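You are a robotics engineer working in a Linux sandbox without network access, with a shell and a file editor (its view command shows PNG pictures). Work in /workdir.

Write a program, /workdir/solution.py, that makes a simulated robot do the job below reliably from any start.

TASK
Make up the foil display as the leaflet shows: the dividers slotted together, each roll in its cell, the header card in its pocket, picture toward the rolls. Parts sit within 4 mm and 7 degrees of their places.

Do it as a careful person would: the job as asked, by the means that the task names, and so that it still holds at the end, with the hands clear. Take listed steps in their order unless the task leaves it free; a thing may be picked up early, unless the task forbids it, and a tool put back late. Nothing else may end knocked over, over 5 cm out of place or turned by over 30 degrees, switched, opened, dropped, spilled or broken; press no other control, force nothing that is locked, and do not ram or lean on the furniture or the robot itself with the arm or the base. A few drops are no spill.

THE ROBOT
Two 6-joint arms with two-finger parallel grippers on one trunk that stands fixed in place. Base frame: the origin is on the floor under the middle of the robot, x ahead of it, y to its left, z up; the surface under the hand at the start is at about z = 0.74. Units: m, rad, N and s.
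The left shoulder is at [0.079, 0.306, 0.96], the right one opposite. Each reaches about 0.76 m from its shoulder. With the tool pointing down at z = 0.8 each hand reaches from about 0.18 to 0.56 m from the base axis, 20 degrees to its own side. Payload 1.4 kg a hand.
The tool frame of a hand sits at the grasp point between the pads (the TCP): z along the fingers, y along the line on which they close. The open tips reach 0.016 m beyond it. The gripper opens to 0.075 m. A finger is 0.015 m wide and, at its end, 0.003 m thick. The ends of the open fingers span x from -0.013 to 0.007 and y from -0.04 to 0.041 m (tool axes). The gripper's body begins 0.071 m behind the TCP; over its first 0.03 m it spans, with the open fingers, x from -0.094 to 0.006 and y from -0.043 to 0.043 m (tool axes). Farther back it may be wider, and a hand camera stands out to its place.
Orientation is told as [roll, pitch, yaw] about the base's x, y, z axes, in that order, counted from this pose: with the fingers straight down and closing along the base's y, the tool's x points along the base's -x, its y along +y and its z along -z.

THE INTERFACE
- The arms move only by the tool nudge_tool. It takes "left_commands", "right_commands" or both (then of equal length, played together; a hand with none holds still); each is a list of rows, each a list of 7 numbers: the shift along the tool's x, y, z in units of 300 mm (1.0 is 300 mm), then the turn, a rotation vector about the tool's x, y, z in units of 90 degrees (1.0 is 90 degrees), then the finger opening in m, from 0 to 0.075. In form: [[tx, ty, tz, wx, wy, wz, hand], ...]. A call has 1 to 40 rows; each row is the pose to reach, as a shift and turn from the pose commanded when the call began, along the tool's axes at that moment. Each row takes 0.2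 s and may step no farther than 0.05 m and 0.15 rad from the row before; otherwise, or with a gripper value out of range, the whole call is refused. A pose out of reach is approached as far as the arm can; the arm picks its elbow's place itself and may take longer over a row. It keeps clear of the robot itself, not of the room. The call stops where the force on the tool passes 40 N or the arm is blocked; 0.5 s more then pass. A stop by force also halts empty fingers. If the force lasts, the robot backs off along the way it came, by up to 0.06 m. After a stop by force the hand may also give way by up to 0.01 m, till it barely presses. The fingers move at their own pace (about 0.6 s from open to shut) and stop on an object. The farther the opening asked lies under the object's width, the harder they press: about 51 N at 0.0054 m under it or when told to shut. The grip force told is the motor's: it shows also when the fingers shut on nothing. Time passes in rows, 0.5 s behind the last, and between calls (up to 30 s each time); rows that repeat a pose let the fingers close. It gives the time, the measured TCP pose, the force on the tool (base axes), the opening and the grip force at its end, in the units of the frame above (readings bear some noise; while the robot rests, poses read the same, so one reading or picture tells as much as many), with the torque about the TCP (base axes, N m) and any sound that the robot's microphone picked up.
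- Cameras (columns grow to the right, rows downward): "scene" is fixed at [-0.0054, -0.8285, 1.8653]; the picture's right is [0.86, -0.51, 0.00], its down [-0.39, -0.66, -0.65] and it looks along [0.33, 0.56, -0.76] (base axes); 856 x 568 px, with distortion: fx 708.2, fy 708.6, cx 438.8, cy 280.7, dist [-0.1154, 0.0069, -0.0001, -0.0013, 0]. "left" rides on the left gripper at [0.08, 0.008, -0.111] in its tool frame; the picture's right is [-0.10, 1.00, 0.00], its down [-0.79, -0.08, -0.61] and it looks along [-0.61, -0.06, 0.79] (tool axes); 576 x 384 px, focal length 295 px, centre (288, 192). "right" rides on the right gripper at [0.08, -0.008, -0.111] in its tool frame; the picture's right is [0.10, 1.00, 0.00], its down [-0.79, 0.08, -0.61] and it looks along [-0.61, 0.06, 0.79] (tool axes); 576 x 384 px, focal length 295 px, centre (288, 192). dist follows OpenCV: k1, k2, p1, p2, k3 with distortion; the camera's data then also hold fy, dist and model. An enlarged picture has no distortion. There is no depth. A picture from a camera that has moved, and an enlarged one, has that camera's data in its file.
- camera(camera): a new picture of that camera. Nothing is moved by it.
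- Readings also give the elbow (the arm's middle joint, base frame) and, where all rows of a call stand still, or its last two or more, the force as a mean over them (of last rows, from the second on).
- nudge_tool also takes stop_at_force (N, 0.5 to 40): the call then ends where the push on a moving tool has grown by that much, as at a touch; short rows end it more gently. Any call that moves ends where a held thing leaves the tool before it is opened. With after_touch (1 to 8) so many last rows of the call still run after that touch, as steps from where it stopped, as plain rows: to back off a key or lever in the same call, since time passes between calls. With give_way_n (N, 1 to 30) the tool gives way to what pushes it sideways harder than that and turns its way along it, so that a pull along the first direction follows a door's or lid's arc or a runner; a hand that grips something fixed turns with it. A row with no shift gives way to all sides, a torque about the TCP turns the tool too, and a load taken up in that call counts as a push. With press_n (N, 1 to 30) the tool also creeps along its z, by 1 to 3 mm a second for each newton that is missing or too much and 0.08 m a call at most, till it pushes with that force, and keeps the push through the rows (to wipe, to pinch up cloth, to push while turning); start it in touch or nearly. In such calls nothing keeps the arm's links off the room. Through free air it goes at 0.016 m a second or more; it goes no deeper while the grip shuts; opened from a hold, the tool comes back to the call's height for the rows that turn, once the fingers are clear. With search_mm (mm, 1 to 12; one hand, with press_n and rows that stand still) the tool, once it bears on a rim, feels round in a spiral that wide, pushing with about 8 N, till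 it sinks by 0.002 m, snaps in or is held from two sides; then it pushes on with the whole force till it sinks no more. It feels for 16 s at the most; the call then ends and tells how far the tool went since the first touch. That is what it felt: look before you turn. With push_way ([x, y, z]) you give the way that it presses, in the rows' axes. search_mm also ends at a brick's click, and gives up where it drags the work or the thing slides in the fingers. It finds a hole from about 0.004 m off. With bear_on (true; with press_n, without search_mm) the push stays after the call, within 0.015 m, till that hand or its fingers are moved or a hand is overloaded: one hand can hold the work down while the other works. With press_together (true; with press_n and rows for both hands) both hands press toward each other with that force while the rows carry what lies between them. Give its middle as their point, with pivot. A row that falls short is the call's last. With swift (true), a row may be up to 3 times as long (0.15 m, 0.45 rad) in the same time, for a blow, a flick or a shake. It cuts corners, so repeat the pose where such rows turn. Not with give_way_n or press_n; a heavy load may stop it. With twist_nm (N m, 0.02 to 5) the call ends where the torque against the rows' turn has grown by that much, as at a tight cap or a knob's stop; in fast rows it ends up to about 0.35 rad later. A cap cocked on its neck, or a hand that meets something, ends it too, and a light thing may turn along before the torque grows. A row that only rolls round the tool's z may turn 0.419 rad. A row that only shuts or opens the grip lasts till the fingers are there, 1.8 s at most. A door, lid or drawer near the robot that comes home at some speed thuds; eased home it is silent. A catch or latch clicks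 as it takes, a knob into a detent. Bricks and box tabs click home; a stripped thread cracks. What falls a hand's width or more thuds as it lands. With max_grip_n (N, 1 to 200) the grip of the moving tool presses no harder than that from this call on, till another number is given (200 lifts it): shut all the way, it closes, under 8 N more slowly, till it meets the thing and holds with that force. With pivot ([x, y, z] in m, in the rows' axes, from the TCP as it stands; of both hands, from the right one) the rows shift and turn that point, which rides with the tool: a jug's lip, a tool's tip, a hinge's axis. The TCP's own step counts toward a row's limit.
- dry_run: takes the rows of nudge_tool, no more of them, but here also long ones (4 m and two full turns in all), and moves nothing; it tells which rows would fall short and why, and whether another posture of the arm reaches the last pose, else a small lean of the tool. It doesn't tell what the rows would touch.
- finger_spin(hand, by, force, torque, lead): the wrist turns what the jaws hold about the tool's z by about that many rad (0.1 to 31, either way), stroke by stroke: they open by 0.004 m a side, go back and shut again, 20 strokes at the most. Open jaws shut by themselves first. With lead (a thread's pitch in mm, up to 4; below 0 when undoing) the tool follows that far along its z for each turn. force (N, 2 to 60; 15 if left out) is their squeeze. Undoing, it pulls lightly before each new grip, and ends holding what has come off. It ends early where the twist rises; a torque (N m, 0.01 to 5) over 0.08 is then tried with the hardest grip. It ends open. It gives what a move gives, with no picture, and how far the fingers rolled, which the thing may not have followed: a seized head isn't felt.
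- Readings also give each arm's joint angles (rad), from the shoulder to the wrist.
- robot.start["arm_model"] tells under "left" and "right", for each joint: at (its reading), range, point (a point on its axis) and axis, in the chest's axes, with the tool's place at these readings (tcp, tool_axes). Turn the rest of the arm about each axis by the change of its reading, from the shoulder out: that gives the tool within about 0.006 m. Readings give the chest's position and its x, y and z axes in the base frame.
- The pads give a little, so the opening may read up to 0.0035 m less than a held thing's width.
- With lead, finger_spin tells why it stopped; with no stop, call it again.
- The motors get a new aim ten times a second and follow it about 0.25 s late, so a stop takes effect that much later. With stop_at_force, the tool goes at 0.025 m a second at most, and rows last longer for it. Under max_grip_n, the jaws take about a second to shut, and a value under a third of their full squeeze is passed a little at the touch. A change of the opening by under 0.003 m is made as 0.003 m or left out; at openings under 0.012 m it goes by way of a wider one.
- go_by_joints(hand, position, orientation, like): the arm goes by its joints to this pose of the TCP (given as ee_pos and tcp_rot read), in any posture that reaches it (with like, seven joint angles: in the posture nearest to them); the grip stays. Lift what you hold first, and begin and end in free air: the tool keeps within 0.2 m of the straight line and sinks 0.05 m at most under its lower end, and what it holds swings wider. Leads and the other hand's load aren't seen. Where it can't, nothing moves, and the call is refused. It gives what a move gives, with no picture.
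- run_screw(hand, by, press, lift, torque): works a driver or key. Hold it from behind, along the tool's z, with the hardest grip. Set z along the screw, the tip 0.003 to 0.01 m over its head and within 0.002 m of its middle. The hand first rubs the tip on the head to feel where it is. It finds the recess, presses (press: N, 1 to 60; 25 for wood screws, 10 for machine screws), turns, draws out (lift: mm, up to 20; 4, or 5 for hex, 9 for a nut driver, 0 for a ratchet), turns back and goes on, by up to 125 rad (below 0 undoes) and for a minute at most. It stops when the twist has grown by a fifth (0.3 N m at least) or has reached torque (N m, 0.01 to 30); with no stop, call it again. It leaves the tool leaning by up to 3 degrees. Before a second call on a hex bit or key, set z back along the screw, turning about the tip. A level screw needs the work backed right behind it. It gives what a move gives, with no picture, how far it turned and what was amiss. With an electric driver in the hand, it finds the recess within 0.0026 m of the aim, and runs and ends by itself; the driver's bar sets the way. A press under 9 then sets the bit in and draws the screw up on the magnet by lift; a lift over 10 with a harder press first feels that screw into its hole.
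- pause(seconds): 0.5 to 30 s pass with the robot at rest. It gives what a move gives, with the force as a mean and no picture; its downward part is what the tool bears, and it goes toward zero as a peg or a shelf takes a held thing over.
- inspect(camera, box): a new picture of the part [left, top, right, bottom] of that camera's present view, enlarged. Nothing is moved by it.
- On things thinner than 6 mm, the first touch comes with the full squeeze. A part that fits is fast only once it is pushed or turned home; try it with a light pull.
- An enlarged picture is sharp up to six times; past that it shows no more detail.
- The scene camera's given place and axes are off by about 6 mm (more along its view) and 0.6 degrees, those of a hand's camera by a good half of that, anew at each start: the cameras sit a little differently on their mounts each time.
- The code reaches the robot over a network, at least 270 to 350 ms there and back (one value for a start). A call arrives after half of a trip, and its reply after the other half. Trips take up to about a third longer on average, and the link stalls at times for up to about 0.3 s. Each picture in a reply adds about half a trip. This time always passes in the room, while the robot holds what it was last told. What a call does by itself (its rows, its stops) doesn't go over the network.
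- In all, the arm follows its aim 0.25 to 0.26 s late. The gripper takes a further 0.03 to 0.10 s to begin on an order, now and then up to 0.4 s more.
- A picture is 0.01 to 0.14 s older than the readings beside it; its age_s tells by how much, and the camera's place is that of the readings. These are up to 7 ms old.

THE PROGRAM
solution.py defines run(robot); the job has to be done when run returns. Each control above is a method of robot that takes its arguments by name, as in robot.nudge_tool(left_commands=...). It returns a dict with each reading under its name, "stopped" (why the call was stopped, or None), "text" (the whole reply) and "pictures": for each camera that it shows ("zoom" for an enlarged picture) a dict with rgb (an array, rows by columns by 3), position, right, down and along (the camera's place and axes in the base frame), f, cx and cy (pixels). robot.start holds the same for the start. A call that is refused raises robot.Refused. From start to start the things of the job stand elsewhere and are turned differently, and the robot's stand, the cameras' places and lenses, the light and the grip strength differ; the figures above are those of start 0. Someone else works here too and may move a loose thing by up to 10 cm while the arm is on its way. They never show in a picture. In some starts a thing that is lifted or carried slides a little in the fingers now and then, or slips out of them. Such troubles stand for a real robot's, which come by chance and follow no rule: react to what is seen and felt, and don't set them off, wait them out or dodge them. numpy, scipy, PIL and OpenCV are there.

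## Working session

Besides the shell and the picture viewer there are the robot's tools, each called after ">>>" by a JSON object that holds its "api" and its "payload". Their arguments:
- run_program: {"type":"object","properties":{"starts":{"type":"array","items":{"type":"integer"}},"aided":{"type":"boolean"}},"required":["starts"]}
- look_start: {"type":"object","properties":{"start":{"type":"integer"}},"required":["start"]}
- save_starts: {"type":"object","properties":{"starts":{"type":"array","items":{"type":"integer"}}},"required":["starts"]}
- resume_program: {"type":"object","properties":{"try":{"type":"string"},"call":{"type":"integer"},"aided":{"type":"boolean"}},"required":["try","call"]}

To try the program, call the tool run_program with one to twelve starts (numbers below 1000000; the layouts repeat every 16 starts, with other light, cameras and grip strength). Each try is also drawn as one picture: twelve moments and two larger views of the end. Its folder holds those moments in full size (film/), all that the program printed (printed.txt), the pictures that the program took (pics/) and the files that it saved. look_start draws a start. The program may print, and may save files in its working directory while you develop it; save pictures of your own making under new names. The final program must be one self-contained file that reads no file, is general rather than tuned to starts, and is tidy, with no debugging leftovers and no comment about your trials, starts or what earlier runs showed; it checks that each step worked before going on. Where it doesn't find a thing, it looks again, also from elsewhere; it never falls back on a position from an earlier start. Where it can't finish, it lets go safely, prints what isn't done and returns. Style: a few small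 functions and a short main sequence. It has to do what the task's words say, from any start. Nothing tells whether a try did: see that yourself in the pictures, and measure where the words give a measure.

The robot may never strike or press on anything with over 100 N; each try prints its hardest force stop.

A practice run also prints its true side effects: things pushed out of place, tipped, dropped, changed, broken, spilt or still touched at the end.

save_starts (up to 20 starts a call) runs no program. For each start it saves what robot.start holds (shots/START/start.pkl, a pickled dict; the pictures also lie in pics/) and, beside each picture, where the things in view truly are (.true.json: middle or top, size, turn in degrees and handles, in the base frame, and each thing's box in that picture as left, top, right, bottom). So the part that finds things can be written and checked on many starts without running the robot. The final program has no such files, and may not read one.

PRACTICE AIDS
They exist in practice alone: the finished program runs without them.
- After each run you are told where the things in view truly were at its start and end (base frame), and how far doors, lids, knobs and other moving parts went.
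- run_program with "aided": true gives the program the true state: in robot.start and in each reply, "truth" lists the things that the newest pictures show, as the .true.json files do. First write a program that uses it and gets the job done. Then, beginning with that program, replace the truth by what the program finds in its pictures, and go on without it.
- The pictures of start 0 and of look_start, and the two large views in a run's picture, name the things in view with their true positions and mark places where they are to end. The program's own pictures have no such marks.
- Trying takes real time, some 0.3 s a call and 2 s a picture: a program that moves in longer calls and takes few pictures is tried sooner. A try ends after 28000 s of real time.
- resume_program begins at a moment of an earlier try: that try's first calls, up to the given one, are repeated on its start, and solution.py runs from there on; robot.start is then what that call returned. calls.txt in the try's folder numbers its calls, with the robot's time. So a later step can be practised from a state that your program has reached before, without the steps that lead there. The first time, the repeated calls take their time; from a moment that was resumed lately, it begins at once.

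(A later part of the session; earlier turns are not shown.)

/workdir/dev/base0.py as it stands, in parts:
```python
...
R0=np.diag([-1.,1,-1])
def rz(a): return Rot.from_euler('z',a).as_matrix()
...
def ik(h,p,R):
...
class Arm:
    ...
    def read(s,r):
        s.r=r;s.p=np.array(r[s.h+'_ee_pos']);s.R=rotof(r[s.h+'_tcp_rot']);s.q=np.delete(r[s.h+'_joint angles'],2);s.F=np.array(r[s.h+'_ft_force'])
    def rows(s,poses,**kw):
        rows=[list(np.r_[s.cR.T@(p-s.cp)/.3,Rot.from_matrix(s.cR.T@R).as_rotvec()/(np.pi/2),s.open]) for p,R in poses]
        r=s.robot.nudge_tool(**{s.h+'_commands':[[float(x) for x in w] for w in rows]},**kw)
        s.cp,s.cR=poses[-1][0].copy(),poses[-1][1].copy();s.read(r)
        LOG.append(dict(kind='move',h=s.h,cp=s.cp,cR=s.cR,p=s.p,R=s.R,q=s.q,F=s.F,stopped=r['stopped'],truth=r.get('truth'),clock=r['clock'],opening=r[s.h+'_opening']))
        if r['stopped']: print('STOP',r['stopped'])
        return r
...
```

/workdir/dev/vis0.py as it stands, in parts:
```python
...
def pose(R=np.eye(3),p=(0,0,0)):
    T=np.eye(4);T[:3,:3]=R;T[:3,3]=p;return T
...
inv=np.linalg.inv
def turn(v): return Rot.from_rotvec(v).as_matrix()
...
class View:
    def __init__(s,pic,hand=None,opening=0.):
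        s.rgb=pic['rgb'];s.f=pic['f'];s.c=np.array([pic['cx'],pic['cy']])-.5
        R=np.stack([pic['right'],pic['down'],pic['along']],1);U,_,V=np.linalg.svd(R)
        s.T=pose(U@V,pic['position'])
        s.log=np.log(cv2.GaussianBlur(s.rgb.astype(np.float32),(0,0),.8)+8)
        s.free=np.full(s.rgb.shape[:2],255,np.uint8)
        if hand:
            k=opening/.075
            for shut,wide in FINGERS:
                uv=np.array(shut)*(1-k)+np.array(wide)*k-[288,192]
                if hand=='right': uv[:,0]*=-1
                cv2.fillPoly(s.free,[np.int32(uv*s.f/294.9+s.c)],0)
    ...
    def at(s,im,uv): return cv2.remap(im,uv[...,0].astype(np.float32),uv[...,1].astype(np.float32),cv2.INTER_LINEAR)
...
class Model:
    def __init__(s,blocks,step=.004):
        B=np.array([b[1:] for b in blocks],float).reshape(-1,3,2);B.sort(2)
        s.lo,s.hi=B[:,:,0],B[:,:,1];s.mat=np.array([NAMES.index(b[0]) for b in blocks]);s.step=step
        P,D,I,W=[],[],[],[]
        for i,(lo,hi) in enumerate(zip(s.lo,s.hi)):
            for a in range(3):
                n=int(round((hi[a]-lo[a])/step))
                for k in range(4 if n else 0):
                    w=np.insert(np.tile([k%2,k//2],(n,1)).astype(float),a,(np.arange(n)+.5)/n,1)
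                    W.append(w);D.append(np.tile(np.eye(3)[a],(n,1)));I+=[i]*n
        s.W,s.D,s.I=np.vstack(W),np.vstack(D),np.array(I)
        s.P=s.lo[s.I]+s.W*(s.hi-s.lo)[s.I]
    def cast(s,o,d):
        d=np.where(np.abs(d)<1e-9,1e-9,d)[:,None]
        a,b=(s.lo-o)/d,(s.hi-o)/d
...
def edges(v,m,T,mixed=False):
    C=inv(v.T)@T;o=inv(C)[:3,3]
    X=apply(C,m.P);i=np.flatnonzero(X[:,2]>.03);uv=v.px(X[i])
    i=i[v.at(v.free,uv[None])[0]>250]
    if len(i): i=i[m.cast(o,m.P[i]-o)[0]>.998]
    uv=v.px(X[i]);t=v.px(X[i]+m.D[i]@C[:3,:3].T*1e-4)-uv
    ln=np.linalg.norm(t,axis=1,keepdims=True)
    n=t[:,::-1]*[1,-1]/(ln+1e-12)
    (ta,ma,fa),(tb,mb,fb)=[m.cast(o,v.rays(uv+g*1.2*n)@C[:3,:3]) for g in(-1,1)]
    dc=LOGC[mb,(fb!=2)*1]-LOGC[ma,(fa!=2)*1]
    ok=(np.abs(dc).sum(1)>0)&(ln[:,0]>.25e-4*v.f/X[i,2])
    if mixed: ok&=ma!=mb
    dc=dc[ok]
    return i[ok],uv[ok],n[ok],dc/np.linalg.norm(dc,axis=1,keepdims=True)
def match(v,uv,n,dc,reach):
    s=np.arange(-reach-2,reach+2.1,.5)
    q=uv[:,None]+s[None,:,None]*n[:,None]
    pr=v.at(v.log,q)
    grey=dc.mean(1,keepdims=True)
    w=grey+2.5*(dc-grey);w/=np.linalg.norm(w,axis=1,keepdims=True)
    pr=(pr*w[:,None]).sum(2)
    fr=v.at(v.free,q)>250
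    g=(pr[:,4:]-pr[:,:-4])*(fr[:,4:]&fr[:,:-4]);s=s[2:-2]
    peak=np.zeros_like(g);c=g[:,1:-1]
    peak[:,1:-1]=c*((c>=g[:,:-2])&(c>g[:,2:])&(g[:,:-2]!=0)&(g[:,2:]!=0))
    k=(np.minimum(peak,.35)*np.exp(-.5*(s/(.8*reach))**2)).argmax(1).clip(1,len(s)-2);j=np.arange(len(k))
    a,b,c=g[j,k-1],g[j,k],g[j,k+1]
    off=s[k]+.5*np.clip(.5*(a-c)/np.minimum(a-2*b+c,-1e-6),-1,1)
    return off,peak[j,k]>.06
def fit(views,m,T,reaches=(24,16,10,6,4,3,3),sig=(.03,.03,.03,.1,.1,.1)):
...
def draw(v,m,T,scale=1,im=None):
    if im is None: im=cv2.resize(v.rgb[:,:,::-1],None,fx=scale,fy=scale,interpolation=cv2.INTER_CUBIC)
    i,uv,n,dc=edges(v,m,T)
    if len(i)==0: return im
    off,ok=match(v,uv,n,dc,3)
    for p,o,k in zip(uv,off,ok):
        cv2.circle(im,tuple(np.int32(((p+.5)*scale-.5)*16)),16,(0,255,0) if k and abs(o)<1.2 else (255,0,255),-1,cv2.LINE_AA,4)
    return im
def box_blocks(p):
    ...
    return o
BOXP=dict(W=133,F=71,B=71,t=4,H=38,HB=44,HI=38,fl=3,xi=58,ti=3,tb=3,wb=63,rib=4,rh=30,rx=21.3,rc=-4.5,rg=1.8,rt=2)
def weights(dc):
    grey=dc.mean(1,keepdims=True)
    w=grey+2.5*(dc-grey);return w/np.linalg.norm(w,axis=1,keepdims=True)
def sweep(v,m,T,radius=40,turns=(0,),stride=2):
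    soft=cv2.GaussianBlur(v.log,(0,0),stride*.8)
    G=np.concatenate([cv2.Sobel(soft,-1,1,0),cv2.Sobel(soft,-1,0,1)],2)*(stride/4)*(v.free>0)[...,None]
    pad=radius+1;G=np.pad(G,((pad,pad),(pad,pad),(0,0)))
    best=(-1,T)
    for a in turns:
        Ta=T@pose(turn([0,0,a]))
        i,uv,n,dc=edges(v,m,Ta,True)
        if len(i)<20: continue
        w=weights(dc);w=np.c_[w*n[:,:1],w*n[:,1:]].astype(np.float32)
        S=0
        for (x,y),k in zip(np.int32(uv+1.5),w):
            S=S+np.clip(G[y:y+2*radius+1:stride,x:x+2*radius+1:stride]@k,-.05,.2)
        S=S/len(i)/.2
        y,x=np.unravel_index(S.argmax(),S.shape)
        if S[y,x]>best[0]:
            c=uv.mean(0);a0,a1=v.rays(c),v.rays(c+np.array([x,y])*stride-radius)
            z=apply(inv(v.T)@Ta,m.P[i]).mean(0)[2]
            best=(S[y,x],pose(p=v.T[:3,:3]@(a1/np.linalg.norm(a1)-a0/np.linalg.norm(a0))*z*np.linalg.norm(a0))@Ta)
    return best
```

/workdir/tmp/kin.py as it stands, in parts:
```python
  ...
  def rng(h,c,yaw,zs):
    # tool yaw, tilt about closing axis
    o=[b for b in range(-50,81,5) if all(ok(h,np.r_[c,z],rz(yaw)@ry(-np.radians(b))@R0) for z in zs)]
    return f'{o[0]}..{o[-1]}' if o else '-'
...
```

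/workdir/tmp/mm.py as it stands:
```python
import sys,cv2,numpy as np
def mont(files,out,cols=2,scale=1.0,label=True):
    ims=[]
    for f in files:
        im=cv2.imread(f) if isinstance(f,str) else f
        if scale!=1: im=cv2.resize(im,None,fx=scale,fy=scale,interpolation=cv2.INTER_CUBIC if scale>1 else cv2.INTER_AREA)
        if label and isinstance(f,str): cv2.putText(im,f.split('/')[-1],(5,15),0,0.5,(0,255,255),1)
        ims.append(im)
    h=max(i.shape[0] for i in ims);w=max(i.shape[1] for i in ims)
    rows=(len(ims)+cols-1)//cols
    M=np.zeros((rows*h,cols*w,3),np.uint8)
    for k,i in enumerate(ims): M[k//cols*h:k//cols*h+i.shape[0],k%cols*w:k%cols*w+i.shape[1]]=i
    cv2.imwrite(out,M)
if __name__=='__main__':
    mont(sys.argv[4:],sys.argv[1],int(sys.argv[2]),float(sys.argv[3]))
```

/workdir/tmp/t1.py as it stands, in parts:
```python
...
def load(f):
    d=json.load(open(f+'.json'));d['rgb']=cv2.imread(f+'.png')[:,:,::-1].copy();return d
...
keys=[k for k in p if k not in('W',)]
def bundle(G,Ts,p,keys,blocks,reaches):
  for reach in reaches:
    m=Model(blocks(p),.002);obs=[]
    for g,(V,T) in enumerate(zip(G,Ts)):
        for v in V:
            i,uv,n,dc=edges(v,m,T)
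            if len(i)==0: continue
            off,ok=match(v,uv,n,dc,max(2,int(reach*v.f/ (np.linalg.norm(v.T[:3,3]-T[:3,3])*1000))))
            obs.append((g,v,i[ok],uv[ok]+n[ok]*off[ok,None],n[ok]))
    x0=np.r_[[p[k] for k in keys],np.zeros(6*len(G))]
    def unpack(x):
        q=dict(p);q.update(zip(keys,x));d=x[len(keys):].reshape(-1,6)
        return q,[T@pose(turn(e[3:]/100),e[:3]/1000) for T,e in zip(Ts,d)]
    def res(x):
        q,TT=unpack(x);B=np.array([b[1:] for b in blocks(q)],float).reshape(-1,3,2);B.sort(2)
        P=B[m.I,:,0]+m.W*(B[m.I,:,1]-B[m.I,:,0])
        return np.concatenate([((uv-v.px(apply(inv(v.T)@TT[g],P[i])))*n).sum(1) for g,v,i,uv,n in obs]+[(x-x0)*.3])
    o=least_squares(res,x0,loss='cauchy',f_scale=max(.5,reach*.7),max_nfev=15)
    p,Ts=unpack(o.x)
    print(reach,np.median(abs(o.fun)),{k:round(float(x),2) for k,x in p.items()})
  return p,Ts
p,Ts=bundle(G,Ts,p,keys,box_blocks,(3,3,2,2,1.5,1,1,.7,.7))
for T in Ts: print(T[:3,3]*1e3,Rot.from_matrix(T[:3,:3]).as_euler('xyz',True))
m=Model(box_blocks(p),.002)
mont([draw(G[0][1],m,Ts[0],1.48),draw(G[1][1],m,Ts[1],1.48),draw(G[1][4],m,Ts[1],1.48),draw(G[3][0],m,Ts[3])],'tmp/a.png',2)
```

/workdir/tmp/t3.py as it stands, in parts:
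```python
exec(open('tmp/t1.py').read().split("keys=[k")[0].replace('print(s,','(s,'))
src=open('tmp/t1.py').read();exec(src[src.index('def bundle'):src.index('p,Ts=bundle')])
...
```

```bash
cd /workdir; python3 - <<'E'
s=open('dev/vis0.py').read()
s=s.replace("s.log=np.log(cv2.GaussianBlur(s.rgb.astype(np.float32),(0,0),.8)+8)","s.lin=cv2.GaussianBlur(s.rgb.astype(np.float32),(0,0),.7)+8;s.log=np.log(s.lin)")
s=s.replace("""    pr=v.at(v.log,q)
    grey=dc.mean(1,keepdims=True)
    w=grey+2.5*(dc-grey);w/=np.linalg.norm(w,axis=1,keepdims=True)
    pr=(pr*w[:,None]).sum(2)
""","""    w=weights(dc)
    pr=(v.at(v.log,q)*w[:,None]).sum(2)
""")
s=s.replace("""    a,b,c=g[j,k-1],g[j,k],g[j,k+1]
    off=s[k]+.5*np.clip(.5*(a-c)/np.minimum(a-2*b+c,-1e-6),-1,1)
    return off,peak[j,k]>.06""","""    off=s[k];d=np.arange(-2.5,2.6,.5)
    for _ in range(2):
        pr=v.at(v.lin,uv[:,None]+(off[:,None]+d)[...,None]*n[:,None])
        step=pr[:,-2]-pr[:,1]
        step=step-.6*step.mean(1,keepdims=True)*(np.abs(w.sum(1,keepdims=True))<1)
        g=np.maximum((np.diff(pr,axis=1)*step[:,None]).sum(2),0)**2+1e-9
        off=off+(g*(d[1:]-.25)).sum(1)/g.sum(1)
    return off,peak[j,k]>.06""")
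s=s.replace("        s.P=s.lo[s.I]+s.W*(s.hi-s.lo)[s.I]\n","        s.P=s.lo[s.I]+s.W*(s.hi-s.lo)[s.I]\n        k=np.abs(s.P[:,2])>1e-6;s.P,s.W,s.D,s.I=s.P[k],s.W[k],s.D[k],s.I[k]\n")
s=s.replace("BOXP=dict(W=133,F=71,B=71,t=4,H=38,HB=44,HI=38,fl=3,xi=58,ti=3,tb=3,wb=63,rib=4,rh=30,rx=21.3,rc=-4.5,rg=1.8,rt=2)","BOXP=dict(W=133,F=71,B=71,t=3.5,H=36,HB=44,HI=36,fl=3,xi=58.5,ti=3.5,tb=3.5,wb=63,rib=4,rh=33,rx=21.5,rc=-4.5,rg=2,rt=3)")
open('dev/vis0.py','w').write(s)
E
cat > tmp/t4.py <<'E'
import sys;sys.path[:0]=['dev','tmp']
from vis0 import *
from mm import mont
from scipy.optimize import least_squares
np.set_printoptions(precision=2,suppress=True,linewidth=170)
src=open('tmp/t1.py').read();exec(src[src.index('def bundle'):src.index('p,Ts=bundle')])
m=Model(box_blocks(BOXP))
out={}
for st in(8,7,22):
    log=pickle.load(open(f'runs/006_start{st}/log.pkl','rb'))
    b=[t for l in log for t in l['truth'] or [] if 'box' in t['name']][0]
    T0=pose(turn([0,0,np.radians(b['yaw']+90)]),b['centre'][:2]+[.74]);rows=[]
    for l in log:
        if l['kind']!='pic': continue
        v=View(l['pic'],l['h'],.003)
        s,T=sweep(v,m,T0,radius=90,turns=np.radians([-6,-3,0,3,6]),stride=3)
        T,info=fit([v],m,T,(16,12,8,6,4,3,3),sig=(.02,.02,.02,.08,.08,.08))
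        rows.append((l,T,T0,info['q'],s))
    out[st]=rows
    print(st,np.array([r[3] for r in rows]))
pickle.dump(out,open('tmp/e3fit.pkl','wb'))
E
time python3 tmp/t4.py
```

```text
8 [0.82 0.83 0.46 0.85 0.9  0.86 0.88 0.88 0.88 0.88 0.88 0.88 0.87 0.89 0.87 0.88 0.64 0.66 0.77 0.87 0.88 0.85 0.84 0.84 0.85 0.85 0.85 0.86 0.84 0.86 0.84 0.87 0.8
 0.87 0.88 0.75 0.8  0.75 0.89 0.88 0.9  0.89 0.89 0.87 0.88 0.9  0.88 0.9  0.87 0.87 0.83 0.57 0.59 0.85 0.86 0.85 0.59 0.86 0.85 0.84 0.85 0.86 0.86 0.6  0.86 0.8
 0.65 0.81]
7 [0.83 0.83 0.67 0.74 0.58 0.57 0.85 0.58 0.59 0.59 0.57 0.58 0.84 0.83 0.59 0.69 0.8  0.79 0.58 0.8  0.8  0.83 0.81 0.81 0.81 0.8  0.82 0.82 0.78 0.81 0.54 0.83 0.86
 0.76 0.82 0.7  0.74 0.77 0.69 0.69 0.69 0.71 0.69 0.67 0.68 0.7  0.7  0.7  0.68 0.55 0.73 0.84 0.81 0.66 0.85 0.82 0.81 0.83 0.85 0.79 0.83 0.8  0.83 0.86 0.74 0.76
 0.84 0.73]
22 [0.46 0.66 0.48 0.61 0.78 0.59 0.81 0.64 0.7  0.81 0.73 0.64 0.8  0.6  0.7  0.49 0.62 0.48 0.47 0.51 0.5  0.51 0.49 0.57 0.54 0.5  0.67 0.57 0.51 0.51 0.52 0.44 0.46
 0.47 0.87 0.82 0.82 0.74 0.75 0.75 0.8  0.74 0.79 0.78 0.8  0.76 0.77 0.75 0.75 0.9  0.76 0.79 0.81 0.86 0.87 0.87 0.88 0.88 0.88 0.89 0.87 0.86 0.86 0.86 0.68 0.81
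 0.84 0.71]
real	0m14.554s
user	0m13.927s
sys	0m0.787s
```

```bash
cd /workdir; cat > tmp/t5.py <<'E'
import sys;sys.path[:0]=['dev','tmp']
from vis0 import *
from mm import mont
from scipy.optimize import least_squares
np.set_printoptions(precision=2,suppress=True,linewidth=170)
src=open('tmp/t1.py').read();exec(src[src.index('def bundle'):src.index('p,Ts=bundle')])
out=pickle.load(open('tmp/e3fit.pkl','rb'))
for st,rows in out.items():
    sel=[r for r in rows if r[3]>.8 and r[0]['tag']=='big'][::2]
    G=[[View(r[0]['pic'],r[0]['h'],.003)] for r in sel];Ts=[r[1] for r in sel]
    keys=[k for k in BOXP if k not in('W','H')]
    p,Ts=bundle(G,Ts,dict(BOXP),keys,box_blocks,(1,1))
m=Model(box_blocks(BOXP))
bad=[r for st in out for r in out[st] if r[3]<.6 and r[0]['tag']=='big'][::2][:9]
mont([draw(View(r[0]['pic'],r[0]['h'],.003),m,r[1]) for r in bad],'tmp/a.png',3)
E
time python3 tmp/t5.py
```

```text
1 0.15504533030051887 {'W': 133.0, 'F': 70.92, 'B': 71.13, 't': 3.72, 'H': 36.0, 'HB': 43.56, 'HI': 35.8, 'fl': 4.36, 'xi': 58.47, 'ti': 3.96, 'tb': 3.87, 'wb': 62.35, 'rib': 4.08, 'rh': 33.97, 'rx': 21.29, 'rc': -4.3, 'rg': 2.01, 'rt': 3.04}
1 0.15255355782351337 {'W': 133.0, 'F': 70.92, 'B': 71.14, 't': 3.73, 'H': 36.0, 'HB': 43.56, 'HI': 35.79, 'fl': 4.35, 'xi': 58.48, 'ti': 3.97, 'tb': 3.88, 'wb': 62.34, 'rib': 4.09, 'rh': 34.02, 'rx': 21.3, 'rc': -4.3, 'rg': 2.04, 'rt': 3.01}
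1 0.17264278980197476 {'W': 133.0, 'F': 70.88, 'B': 71.5, 't': 3.79, 'H': 36.0, 'HB': 43.36, 'HI': 35.67, 'fl': 4.71, 'xi': 58.56, 'ti': 4.23, 'tb': 3.95, 'wb': 62.45, 'rib': 3.98, 'rh': 33.98, 'rx': 21.36, 'rc': -4.13, 'rg': 1.89, 'rt': 3.32}
1 0.17420681796154386 {'W': 133.0, 'F': 70.84, 'B': 71.5, 't': 3.79, 'H': 36.0, 'HB': 43.37, 'HI': 35.66, 'fl': 4.71, 'xi': 58.56, 'ti': 4.24, 'tb': 3.96, 'wb': 62.37, 'rib': 4.0, 'rh': 34.04, 'rx': 21.34, 'rc': -4.1, 'rg': 1.92, 'rt': 3.29}
1 0.1779828689968982 {'W': 133.0, 'F': 70.89, 'B': 71.02, 't': 3.74, 'H': 36.0, 'HB': 43.09, 'HI': 35.94, 'fl': 4.76, 'xi': 58.48, 'ti': 3.62, 'tb': 3.74, 'wb': 63.41, 'rib': 4.17, 'rh': 32.99, 'rx': 21.36, 'rc': -4.56, 'rg': 2.11, 'rt': 2.85}
1 0.16646396977090394 {'W': 133.0, 'F': 70.95, 'B': 71.03, 't': 3.74, 'H': 36.0, 'HB': 43.16, 'HI': 36.06, 'fl': 4.79, 'xi': 58.49, 'ti': 3.62, 'tb': 3.74, 'wb': 63.29, 'rib': 4.13, 'rh': 33.64, 'rx': 21.33, 'rc': -4.54, 'rg': 2.15, 'rt': 2.88}
real	0m2.071s
user	0m3.711s
sys	0m0.104s
```

View /workdir/tmp/a.png

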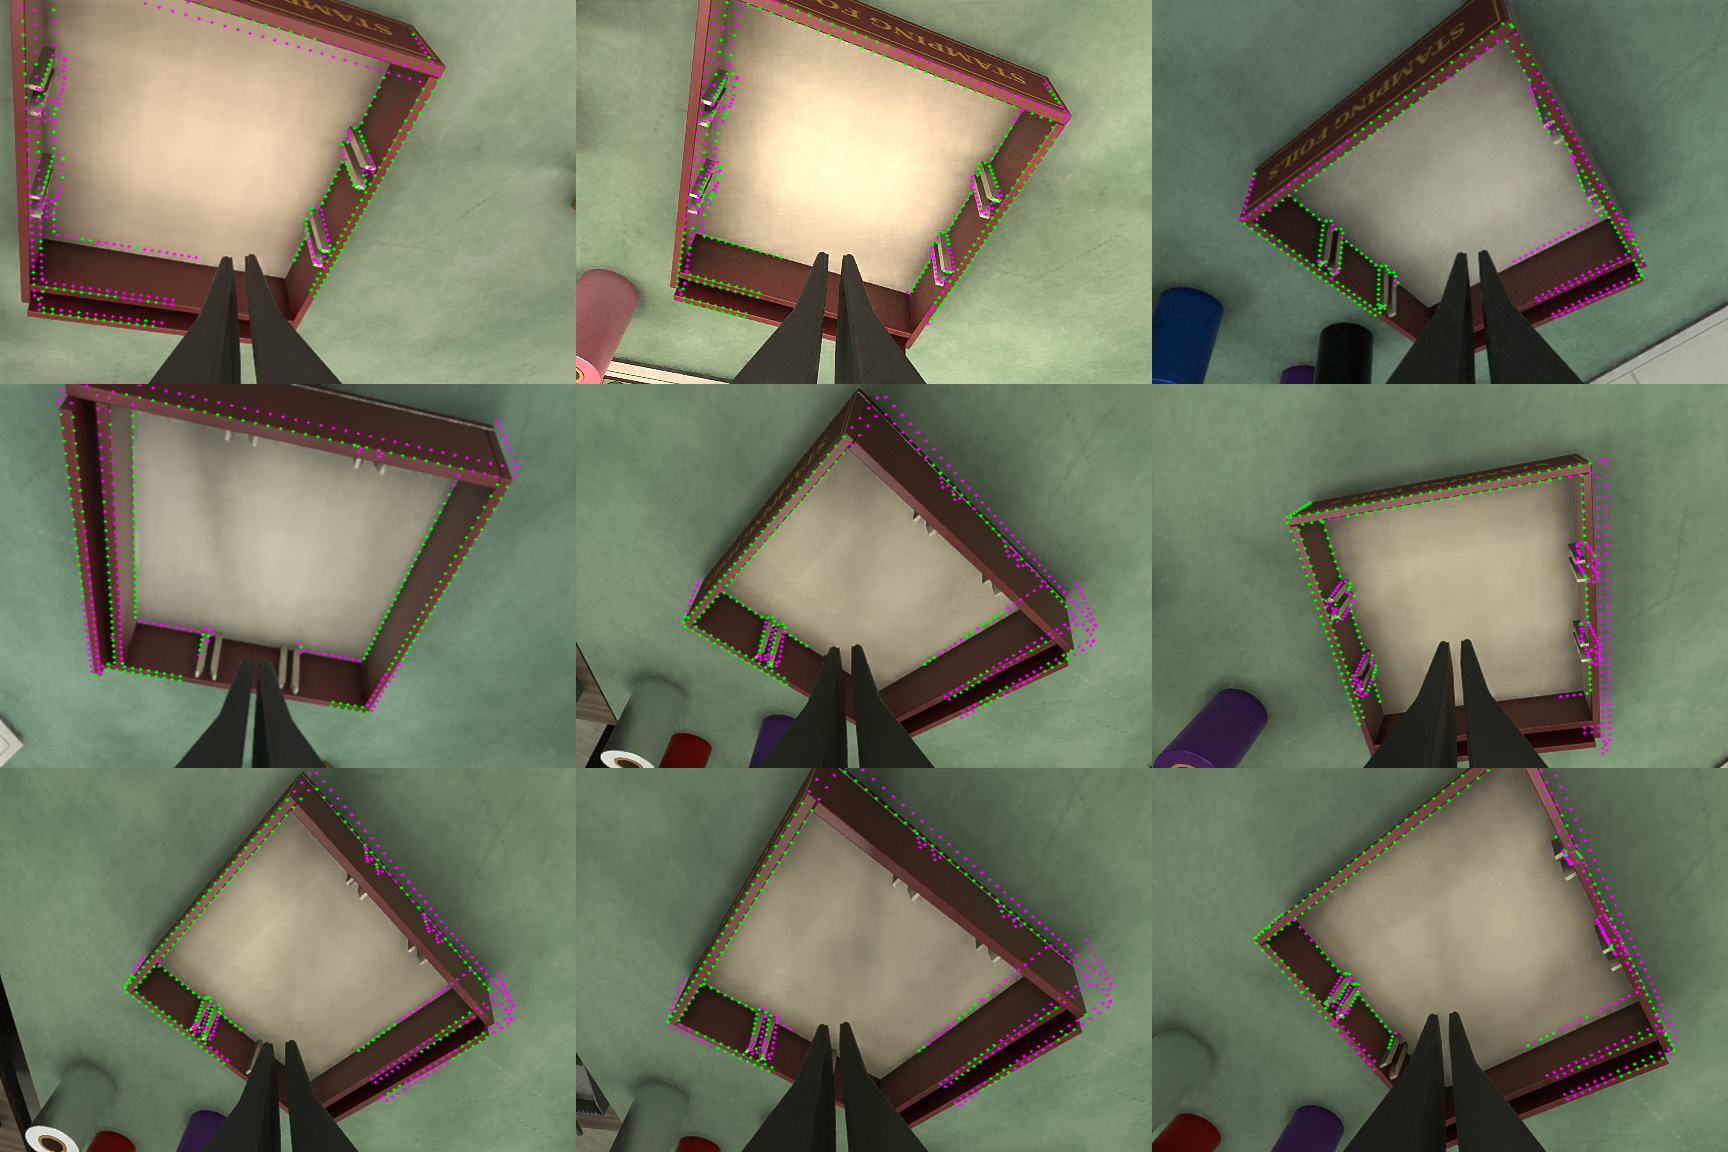

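```bash
cd /workdir; python3 - <<'E'
s=open('dev/vis0.py').read()
s=s.replace("s.log=np.log(s.lin)","s.log=np.log(s.lin);s.log=np.dstack([s.log,3*np.clip(s.log[...,1]-s.log[...,0],.0,.17)])")
s=s.replace("""    dc=dc[ok]
    return i[ok],uv[ok],n[ok],dc/np.linalg.norm(dc,axis=1,keepdims=True)""","""    dc=dc[ok];side=((mb==0)*1.-(ma==0))[ok,None]
    grey=dc.mean(1,keepdims=True)
    w=grey+2.5*(dc-grey);w/=np.linalg.norm(w,axis=1,keepdims=True)
    return i[ok],uv[ok],n[ok],np.c_[w*(side==0),side]""")
s=s.replace("""    grey=dc.mean(1,keepdims=True)
    w=grey+2.5*(dc-grey);return w/np.linalg.norm(w,axis=1,keepdims=True)""","    return dc")
s=s.replace("(np.abs(w.sum(1,keepdims=True))<1)","(np.abs(w[:,:3].sum(1,keepdims=True))<1)")
s=s.replace("BOXP=dict(W=133,F=71,B=71,t=3.5,H=36,HB=44,HI=36,fl=3,xi=58.5,ti=3.5,tb=3.5,wb=63,rib=4,rh=33,rx=21.5,rc=-4.5,rg=2,rt=3)","BOXP=dict(W=133.1,F=71,B=71.1,t=3.8,H=36,HB=43.5,HI=36,fl=4.4,xi=58.5,ti=3.9,tb=3.8,wb=62.6,rib=4,rh=34,rx=21.3,rc=-4.4,rg=2,rt=3)")
open('dev/vis0.py','w').write(s)
E
time python3 tmp/t4.py
```

```text
8 [0.91 0.92 0.44 0.96 0.92 0.92 0.91 0.91 0.91 0.93 0.92 0.91 0.9  0.92 0.9  0.93 0.94 0.92 0.68 0.95 0.95 0.95 0.96 0.94 0.94 0.95 0.95 0.94 0.95 0.94 0.94 0.96 0.5
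 0.93 0.85 0.83 0.87 0.87 0.88 0.88 0.89 0.89 0.9  0.87 0.87 0.88 0.87 0.87 0.84 0.92 0.87 0.93 0.61 0.92 0.92 0.95 0.94 0.95 0.93 0.94 0.94 0.95 0.93 0.93 0.94 0.8
 0.93 0.92]
7 [0.94 0.88 0.77 0.85 0.98 0.96 0.97 0.66 0.97 0.96 0.65 0.65 0.97 0.97 0.66 0.95 0.91 0.89 0.89 0.88 0.88 0.87 0.87 0.88 0.87 0.88 0.88 0.87 0.87 0.93 0.93 0.91 0.95
 0.82 0.9  0.85 0.86 0.84 0.87 0.87 0.88 0.88 0.88 0.87 0.88 0.87 0.87 0.87 0.88 0.91 0.8  0.89 0.91 0.87 0.86 0.86 0.7  0.85 0.86 0.9  0.86 0.84 0.81 0.82 0.92 0.86
 0.89 0.88]
22 [0.54 0.73 0.47 0.69 0.85 0.85 0.84 0.84 0.86 0.85 0.85 0.85 0.85 0.84 0.86 0.44 0.64 0.54 0.39 0.46 0.74 0.49 0.45 0.93 0.94 0.46 0.95 0.94 0.93 0.75 0.48 0.36 0.74
 0.37 0.84 0.88 0.91 0.85 0.91 0.92 0.92 0.91 0.93 0.91 0.92 0.92 0.91 0.92 0.91 0.88 0.78 0.9  0.81 0.9  0.92 0.91 0.91 0.9  0.91 0.91 0.91 0.9  0.89 0.91 0.89 0.77
 0.91 0.82]
real	0m14.538s
user	0m13.997s
sys	0m0.720s
```

```bash
cd /workdir; cat > tmp/t6.py <<'E'
import sys;sys.path[:0]=['dev','tmp']
from vis0 import *
from base0 import ik,fk,rz,ry,rx,R0
from scipy.optimize import least_squares
np.set_printoptions(precision=2,suppress=True,linewidth=170)
out=pickle.load(open('tmp/e3fit.pkl','rb'))
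m=Model(box_blocks(BOXP));rng=np.random.default_rng(0)
new={}
for st,rows in out.items():
    new[st]=[]
    for l,T,T0,q,s in rows:
        v=View(l['pic'],l['h'],.003)
        for k in range(12):
            if q>.86: break
            T1=T@pose(turn(rng.normal(0,.035,3)),rng.normal(0,.004,3))
            s,T1=sweep(v,m,T1,radius=24,stride=2)
            T1,info=fit([v],m,T1,(16,12,8,6,4,3,3),sig=(.02,.02,.02,.08,.08,.08))
            if info['q']>q: T,q=T1,info['q']
        new[st].append((l,T,T0,q,v.T))
    print(st,np.array([r[3] for r in new[st]]).min())
pickle.dump(new,open('tmp/e3fit2.pkl','wb'))
E
python3 tmp/t6.py
cat > tmp/t7.py <<'E'
import sys;sys.path[:0]=['dev','tmp']
from vis0 import *
from base0 import ik,fk,rz,ry,rx,R0
np.set_printoptions(precision=2,suppress=True,linewidth=170)
out=pickle.load(open('tmp/e3fit2.pkl','rb'))
for st in (8,22):
  for l,T,T0,q,Tc in out[st][:34]:
    # true tool pose = T0 T^-1 (read tool pose)
    A=pose(l['R'],l['p']);B=T0@inv(T)@A
    qq=ik(l['h'],l['p'],l['R'])[0]
    az=rz(-qq[0]*(1 if l['h']=='left' else -1))
    print(l['h'][0],l['tag'][0],'%.2f'%q,'dp',az.T@(B[:3,3]-A[:3,3])*1e3,'dr',az.T@Rot.from_matrix(B[:3,:3]@A[:3,:3].T).as_rotvec(degrees=True),'dq',(ik(l['h'],B[:3,3],B[:3,:3])[0]-qq)*1e3,qq)
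E
python3 tmp/t7.py
```

```text
8 0.8083989501312336
7 0.8
22 0.44141689373297005
l b 0.91 dp [ 0.62  6.24 -6.61] dr [0.66 4.87 3.46] dq [ -9.    76.88 -96.78  96.34  26.74  46.32] [ 0.54  0.41  1.67  0.72  1.37 -0.36]
l b 0.92 dp [-0.96  8.52 -5.79] dr [1.11 4.81 3.65] dq [ -11.52   93.84 -144.92  124.85   28.05   49.31] [ 0.58  0.77  1.19  0.99  1.35 -0.74]
l b 0.85 dp [ 0.22 17.81 -6.52] dr [1.11 3.72 3.47] dq [ -30.33   91.43 -140.97  119.15   24.5    27.51] [0.71 0.84 1.11 1.02 1.74 0.77]
l b 0.96 dp [-3.95  4.73 -5.61] dr [1.22 5.23 3.29] dq [  -1.73   76.64 -121.06  116.42   28.99   55.52] [ 0.54  0.8   1.23  0.94  1.2  -1.14]
l b 0.92 dp [ 0.68 12.13 -7.73] dr [0.78 4.28 3.55] dq [ -22.3    83.57 -107.89   99.53   23.78   34.9 ] [ 0.67  0.56  1.44  0.85  1.58 -0.02]
l s 0.92 dp [ 0.99 11.86 -6.81] dr [0.81 4.19 3.65] dq [ -21.48   82.55 -109.85  101.04   24.9    37.16] [ 0.67  0.56  1.44  0.85  1.58 -0.01]
l s 0.91 dp [ 0.62 12.34 -7.55] dr [0.81 4.28 3.59] dq [ -22.82   83.14 -107.12   99.35   24.09   35.06] [ 0.68  0.56  1.45  0.85  1.58 -0.01]
l s 0.91 dp [ 0.73 11.58 -7.49] dr [0.79 4.25 3.47] dq [ -21.15   83.36 -107.46   99.42   23.79   34.62] [ 0.68  0.55  1.45  0.85  1.6  -0.01]
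l s 0.91 dp [ 1.18 11.52 -6.55] dr [0.9  4.1  3.57] dq [ -20.28   82.08 -108.95   99.64   26.22   36.79] [ 0.68  0.55  1.45  0.86  1.59 -0.01]
l s 0.93 dp [ 0.47 11.57 -7.63] dr [0.88 4.32 3.48] dq [ -20.65   82.91 -105.39   99.01   25.5    34.95] [ 0.68  0.54  1.47  0.84  1.59 -0.01]
l s 0.92 dp [ 0.85 10.19 -7.42] dr [0.96 4.31 3.29] dq [ -16.63   83.03 -107.32  100.1    27.32   35.04] [ 0.67  0.54  1.47  0.84  1.58 -0.  ]
l s 0.91 dp [ 1.31 11.53 -6.5 ] dr [0.88 4.06 3.61] dq [ -20.22   81.84 -109.78   99.35   26.1    37.42] [ 0.68  0.56  1.42  0.87  1.58 -0.  ]
l s 0.90 dp [ 0.15 12.09 -7.23] dr [0.86 4.36 3.69] dq [ -22.58   83.42 -107.62  101.04   24.45   37.43] [ 0.68  0.57  1.43  0.89  1.58 -0.01]
l s 0.92 dp [ 0.41  9.74 -7.36] dr [0.92 4.39 3.29] dq [ -16.48   83.4  -106.71  100.58   25.73   35.93] [ 0.67  0.55  1.46  0.87  1.58 -0.01]
l s 0.90 dp [ 0.92  9.59 -6.25] dr [0.8  4.17 3.25] dq [ -16.44   81.07 -108.78  101.24   24.22   35.38] [ 0.67  0.55  1.44  0.86  1.58 -0.  ]
l b 0.93 dp [-8.51  4.79 -4.93] dr [1.46 4.54 3.51] dq [  -2.51   99.36 -164.61  135.4    26.45   59.  ] [ 0.61  0.99  0.72  1.38  1.4  -1.23]
l b 0.94 dp [-3.02  9.05 -7.37] dr [1.12 4.89 3.44] dq [ -12.21   89.6  -133.51  121.67   27.03   44.91] [ 0.63  0.81  1.22  0.93  1.39 -0.87]
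l b 0.92 dp [ 0.19 12.09 -8.44] dr [0.66 4.34 3.55] dq [ -21.92   83.45 -112.19  104.8    22.61   35.28] [ 0.68  0.64  1.46  0.74  1.57 -0.1 ]
l b 0.87 dp [-0.78 19.11 -6.03] dr [1.23 3.58 3.45] dq [ -33.35   83.84 -123.35  107.67   25.47   24.76] [0.78 0.77 1.11 1.11 1.81 0.87]
l b 0.95 dp [ 0.5  10.33 -8.81] dr [0.56 4.32 3.47] dq [-18.47  78.86 -99.1   96.67  23.46  36.55] [ 0.68  0.52  1.62  0.64  1.59 -0.05]
l s 0.95 dp [ 0.42 12.05 -8.5 ] dr [0.54 4.34 3.56] dq [-22.49  78.21 -99.06  97.43  22.75  34.09] [ 0.68  0.51  1.63  0.63  1.59 -0.05]
l s 0.95 dp [ 0.58 11.54 -8.33] dr [0.38 4.3  3.5 ] dq [-22.47  77.85 -99.18  97.43  19.81  34.  ] [ 0.68  0.51  1.64  0.62  1.59 -0.05]
l s 0.96 dp [ 0.97  9.99 -7.71] dr [0.62 4.2  3.43] dq [ -16.89   76.54 -100.8    97.9    25.09   36.72] [ 0.67  0.52  1.61  0.63  1.57 -0.06]
l s 0.94 dp [ 0.84 12.1  -7.77] dr [0.4  4.16 3.6 ] dq [ -23.14   76.47 -100.46   97.3    20.66   34.8 ] [ 0.68  0.52  1.6   0.64  1.58 -0.06]
l s 0.94 dp [ 0.93  9.51 -8.18] dr [0.4  4.14 3.38] dq [-17.55  77.37 -99.47  95.42  20.63  36.79] [ 0.68  0.52  1.6   0.65  1.59 -0.06]
l s 0.95 dp [ 0.36 10.27 -8.36] dr [0.59 4.36 3.43] dq [-18.25  78.34 -99.74  98.18  23.64  35.94] [ 0.67  0.52  1.62  0.64  1.58 -0.07]
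l s 0.95 dp [ 1.03  9.99 -7.63] dr [0.57 4.16 3.28] dq [ -17.28   76.87 -102.02   98.28   23.19   34.24] [ 0.67  0.53  1.59  0.64  1.58 -0.07]
l s 0.94 dp [ 0.42 12.12 -8.71] dr [0.35 4.31 3.62] dq [-23.88  78.39 -98.59  96.23  19.52  34.86] [ 0.68  0.51  1.61  0.65  1.59 -0.07]
l s 0.95 dp [ 0.85 10.19 -7.7 ] dr [0.65 4.21 3.29] dq [ -17.24   76.59 -100.74   98.11   24.65   33.97] [ 0.67  0.52  1.6   0.64  1.58 -0.05]
l s 0.94 dp [ 0.15 12.29 -8.6 ] dr [0.44 4.33 3.57] dq [-24.29  77.54 -96.75  95.51  20.    33.56] [ 0.69  0.52  1.63  0.64  1.59 -0.05]
l b 0.94 dp [ 1.01 11.88 -7.48] dr [0.52 4.11 3.51] dq [ -22.26   78.18 -103.14   97.51   21.48   34.04] [ 0.68  0.54  1.55  0.71  1.59 -0.05]
l b 0.96 dp [-2.45  6.1  -5.89] dr [1.26 4.92 3.4 ] dq [  -5.7    98.61 -158.9   135.07   29.16   51.41] [ 0.61  0.88  1.08  1.01  1.34 -0.81]
l b 0.83 dp [ 0.31 15.49 -6.09] dr [1.32 3.81 3.52] dq [ -26.45   93.37 -137.03  114.63   28.27   31.86] [0.74 0.75 1.1  1.12 1.7  0.43]
l b 0.93 dp [-4.75  5.22 -5.21] dr [1.41 4.7  3.32] dq [  -2.36   87.71 -138.52  121.14   28.51   54.98] [ 0.58  0.85  1.01  1.18  1.34 -1.26]
l b 0.94 dp [-6.32 15.75 -5.78] dr [-3.68  5.12 -1.65] dq [-71.71  71.93 -80.83 121.43 -86.46 -82.27] [ 0.49  0.31  1.8   0.7   1.36 -0.4 ]
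l b 0.93 dp [-8.65 21.11 -5.72] dr [-4.53  5.41 -0.53] dq [ -70.4    89.42 -137.48  147.33  -77.85  -77.37] [ 0.7   0.86  1.05  1.15  1.58 -0.67]
l b 0.94 dp [-6.69 19.34 -5.82] dr [-4.13  5.14 -0.66] dq [ -70.46   81.58 -110.26  140.36  -77.51  -76.15] [ 0.55  0.65  1.39  0.93  1.35 -0.77]
l b 0.99 dp [-9.13 16.48 -5.7 ] dr [-4.8   5.34  0.07] dq [ -60.77  129.56 -220.32  192.41  -76.14  -65.67] [ 0.69  1.02  0.79  1.36  1.52 -1.09]
l b 0.85 dp [-15.31  17.99  -5.66] dr [-4.36  5.86 -0.91] dq [-68.11  50.72 -59.12 104.   -81.54 -75.68] [0.68 0.71 1.34 0.93 1.74 0.74]
l s 0.86 dp [-15.08  16.7   -5.96] dr [-4.41  5.92 -1.12] dq [-65.85  52.3  -60.99 105.27 -83.33 -76.2 ] [0.68 0.69 1.35 0.92 1.74 0.77]
l s 0.85 dp [-15.16  16.81  -5.35] dr [-4.18  5.9  -1.05] dq [-64.74  50.49 -60.62 106.3  -79.18 -74.28] [0.67 0.7  1.37 0.91 1.73 0.77]
l s 0.86 dp [-15.28  18.85  -6.12] dr [-4.31  5.89 -0.89] dq [-70.33  51.09 -58.9  103.9  -82.03 -76.41] [0.69 0.69 1.37 0.9  1.74 0.76]
l s 0.86 dp [-14.85  18.85  -5.05] dr [-4.34  5.7  -0.78] dq [-69.69  49.2  -61.05 104.86 -82.53 -73.44] [0.69 0.71 1.32 0.93 1.74 0.76]
l s 0.86 dp [-14.74  17.04  -4.9 ] dr [-4.17  5.8  -1.05] dq [-64.55  50.83 -63.65 107.52 -79.36 -73.83] [0.67 0.71 1.32 0.94 1.73 0.76]
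l s 0.86 dp [-15.2   18.46  -5.84] dr [-4.41  5.93 -0.79] dq [-69.99  52.09 -60.72 105.11 -82.34 -75.3 ] [0.69 0.7  1.36 0.92 1.74 0.76]
l s 0.85 dp [-15.28  18.22  -6.05] dr [-4.34  5.87 -1.  ] dq [-68.76  49.5  -58.57 102.82 -83.26 -76.23] [0.69 0.7  1.35 0.91 1.76 0.76]
l s 0.86 dp [-14.73  17.14  -5.15] dr [-4.27  5.77 -1.16] dq [-65.1   49.68 -62.77 105.12 -81.74 -76.04] [0.68 0.72 1.32 0.93 1.76 0.76]
l s 0.85 dp [-15.15  18.5   -5.74] dr [-4.2   5.93 -0.93] dq [-67.79  52.3  -63.03 106.17 -78.93 -76.05] [0.69 0.72 1.32 0.93 1.75 0.76]
l s 0.86 dp [-15.48  18.6   -5.75] dr [-4.44  5.96 -0.8 ] dq [-69.9   51.87 -61.23 106.01 -82.61 -75.67] [0.7  0.71 1.33 0.94 1.75 0.76]
l b 0.92 dp [-6.51 19.85 -4.25] dr [-4.17  4.95 -0.57] dq [ -68.5    85.39 -128.04  148.11  -75.65  -74.55] [ 0.58  0.76  1.22  1.04  1.39 -0.78]
l b 0.97 dp [-7.54 21.18 -8.05] dr [-4.78  5.39  0.05] dq [ -70.97  103.48 -167.29  159.02  -74.89  -75.59] [ 0.77  0.95  0.98  1.23  1.63 -1.3 ]
l b 0.76 dp [-15.56  14.92  -2.55] dr [-4.6   5.43 -0.16] dq [-56.19  65.08 -93.41 124.75 -74.25 -63.06] [ 0.66  1.02  0.71  1.41  1.62 -0.01]
l b 0.92 dp [-7.38 18.12 -6.83] dr [-3.83  5.37 -1.39] dq [-73.99  72.52 -85.76 125.2  -84.07 -82.49] [ 0.55  0.42  1.68  0.76  1.42 -0.52]
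l b 0.93 dp [-6.17 20.   -3.61] dr [-4.42  4.9  -0.17] dq [ -69.24   99.56 -155.25  155.44  -75.7   -71.35] [ 0.59  0.8   1.    1.26  1.45 -0.72]
l s 0.93 dp [-6.65 17.99 -3.52] dr [-4.43  4.89 -0.35] dq [ -64.54   98.36 -153.98  154.95  -75.41  -70.64] [ 0.58  0.82  0.97  1.28  1.45 -0.72]
l s 0.92 dp [-7.15 20.49 -4.51] dr [-4.54  5.17 -0.09] dq [ -71.14   99.14 -148.6   153.94  -75.59  -73.89] [ 0.59  0.81  1.02  1.27  1.45 -0.72]
l s 0.94 dp [-8.48 17.89 -3.02] dr [-4.41  4.94  0.02] dq [ -63.68   98.13 -157.18  158.23  -73.08  -65.4 ] [ 0.58  0.88  0.88  1.34  1.45 -0.74]
l s 0.93 dp [-6.75 18.41 -4.34] dr [-4.45  5.18 -0.41] dq [ -66.12   98.54 -147.12  153.5   -74.03  -74.75] [ 0.58  0.79  1.04  1.26  1.45 -0.73]
l s 0.94 dp [-6.24 18.4  -3.94] dr [-4.29  5.03 -0.4 ] dq [ -65.05   99.03 -151.81  154.49  -72.81  -72.08] [ 0.58  0.79  1.03  1.26  1.45 -0.74]
l s 0.93 dp [-6.12 20.09 -3.32] dr [-4.53  4.83 -0.15] dq [ -69.47  103.63 -165.82  160.28  -76.74  -72.19] [ 0.59  0.83  0.96  1.29  1.46 -0.74]
l s 0.95 dp [-6.99 17.51 -3.34] dr [-4.28  5.   -0.38] dq [ -62.42   99.98 -158.32  157.87  -71.99  -69.57] [ 0.59  0.83  0.96  1.3   1.46 -0.74]
l s 0.94 dp [-6.92 18.6  -4.21] dr [-4.3   5.23 -0.48] dq [ -64.97  102.81 -157.09  159.64  -71.68  -74.52] [ 0.58  0.82  1.    1.28  1.45 -0.73]
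l s 0.93 dp [-6.34 20.74 -3.66] dr [-4.36  4.88 -0.02] dq [ -70.41   98.1  -151.47  152.62  -72.77  -71.83] [ 0.58  0.82  1.01  1.27  1.45 -0.73]
l s 0.93 dp [-7.13 19.51 -2.99] dr [-4.36  4.85 -0.08] dq [ -67.4    98.66 -156.33  155.8   -72.36  -70.37] [ 0.58  0.84  0.94  1.33  1.45 -0.73]
l b 0.94 dp [-8.19 21.53 -5.44] dr [-4.18  5.33 -0.57] dq [ -72.33   83.75 -119.54  144.22  -74.86  -78.47] [ 0.61  0.76  1.24  1.03  1.45 -0.67]
l b 0.94 dp [-7.08 19.01 -6.49] dr [-4.15  5.26 -0.8 ] dq [ -67.96   84.57 -118.07  145.25  -76.6   -76.9 ] [ 0.59  0.72  1.33  0.93  1.38 -0.83]
l b 0.93 dp [-4.89 17.29 -6.12] dr [-4.08  5.05 -0.76] dq [ -69.09   83.2  -107.76  136.83  -78.37  -75.76] [ 0.51  0.54  1.49  0.92  1.32 -0.95]
l b 0.44 dp [30.55 13.16 -7.6 ] dr [-4.05  6.03 -0.62] dq [ -43.72  258.   -431.79  283.43  -66.2   -57.01] [ 0.68  1.1   0.67  1.35  1.56 -0.42]
```

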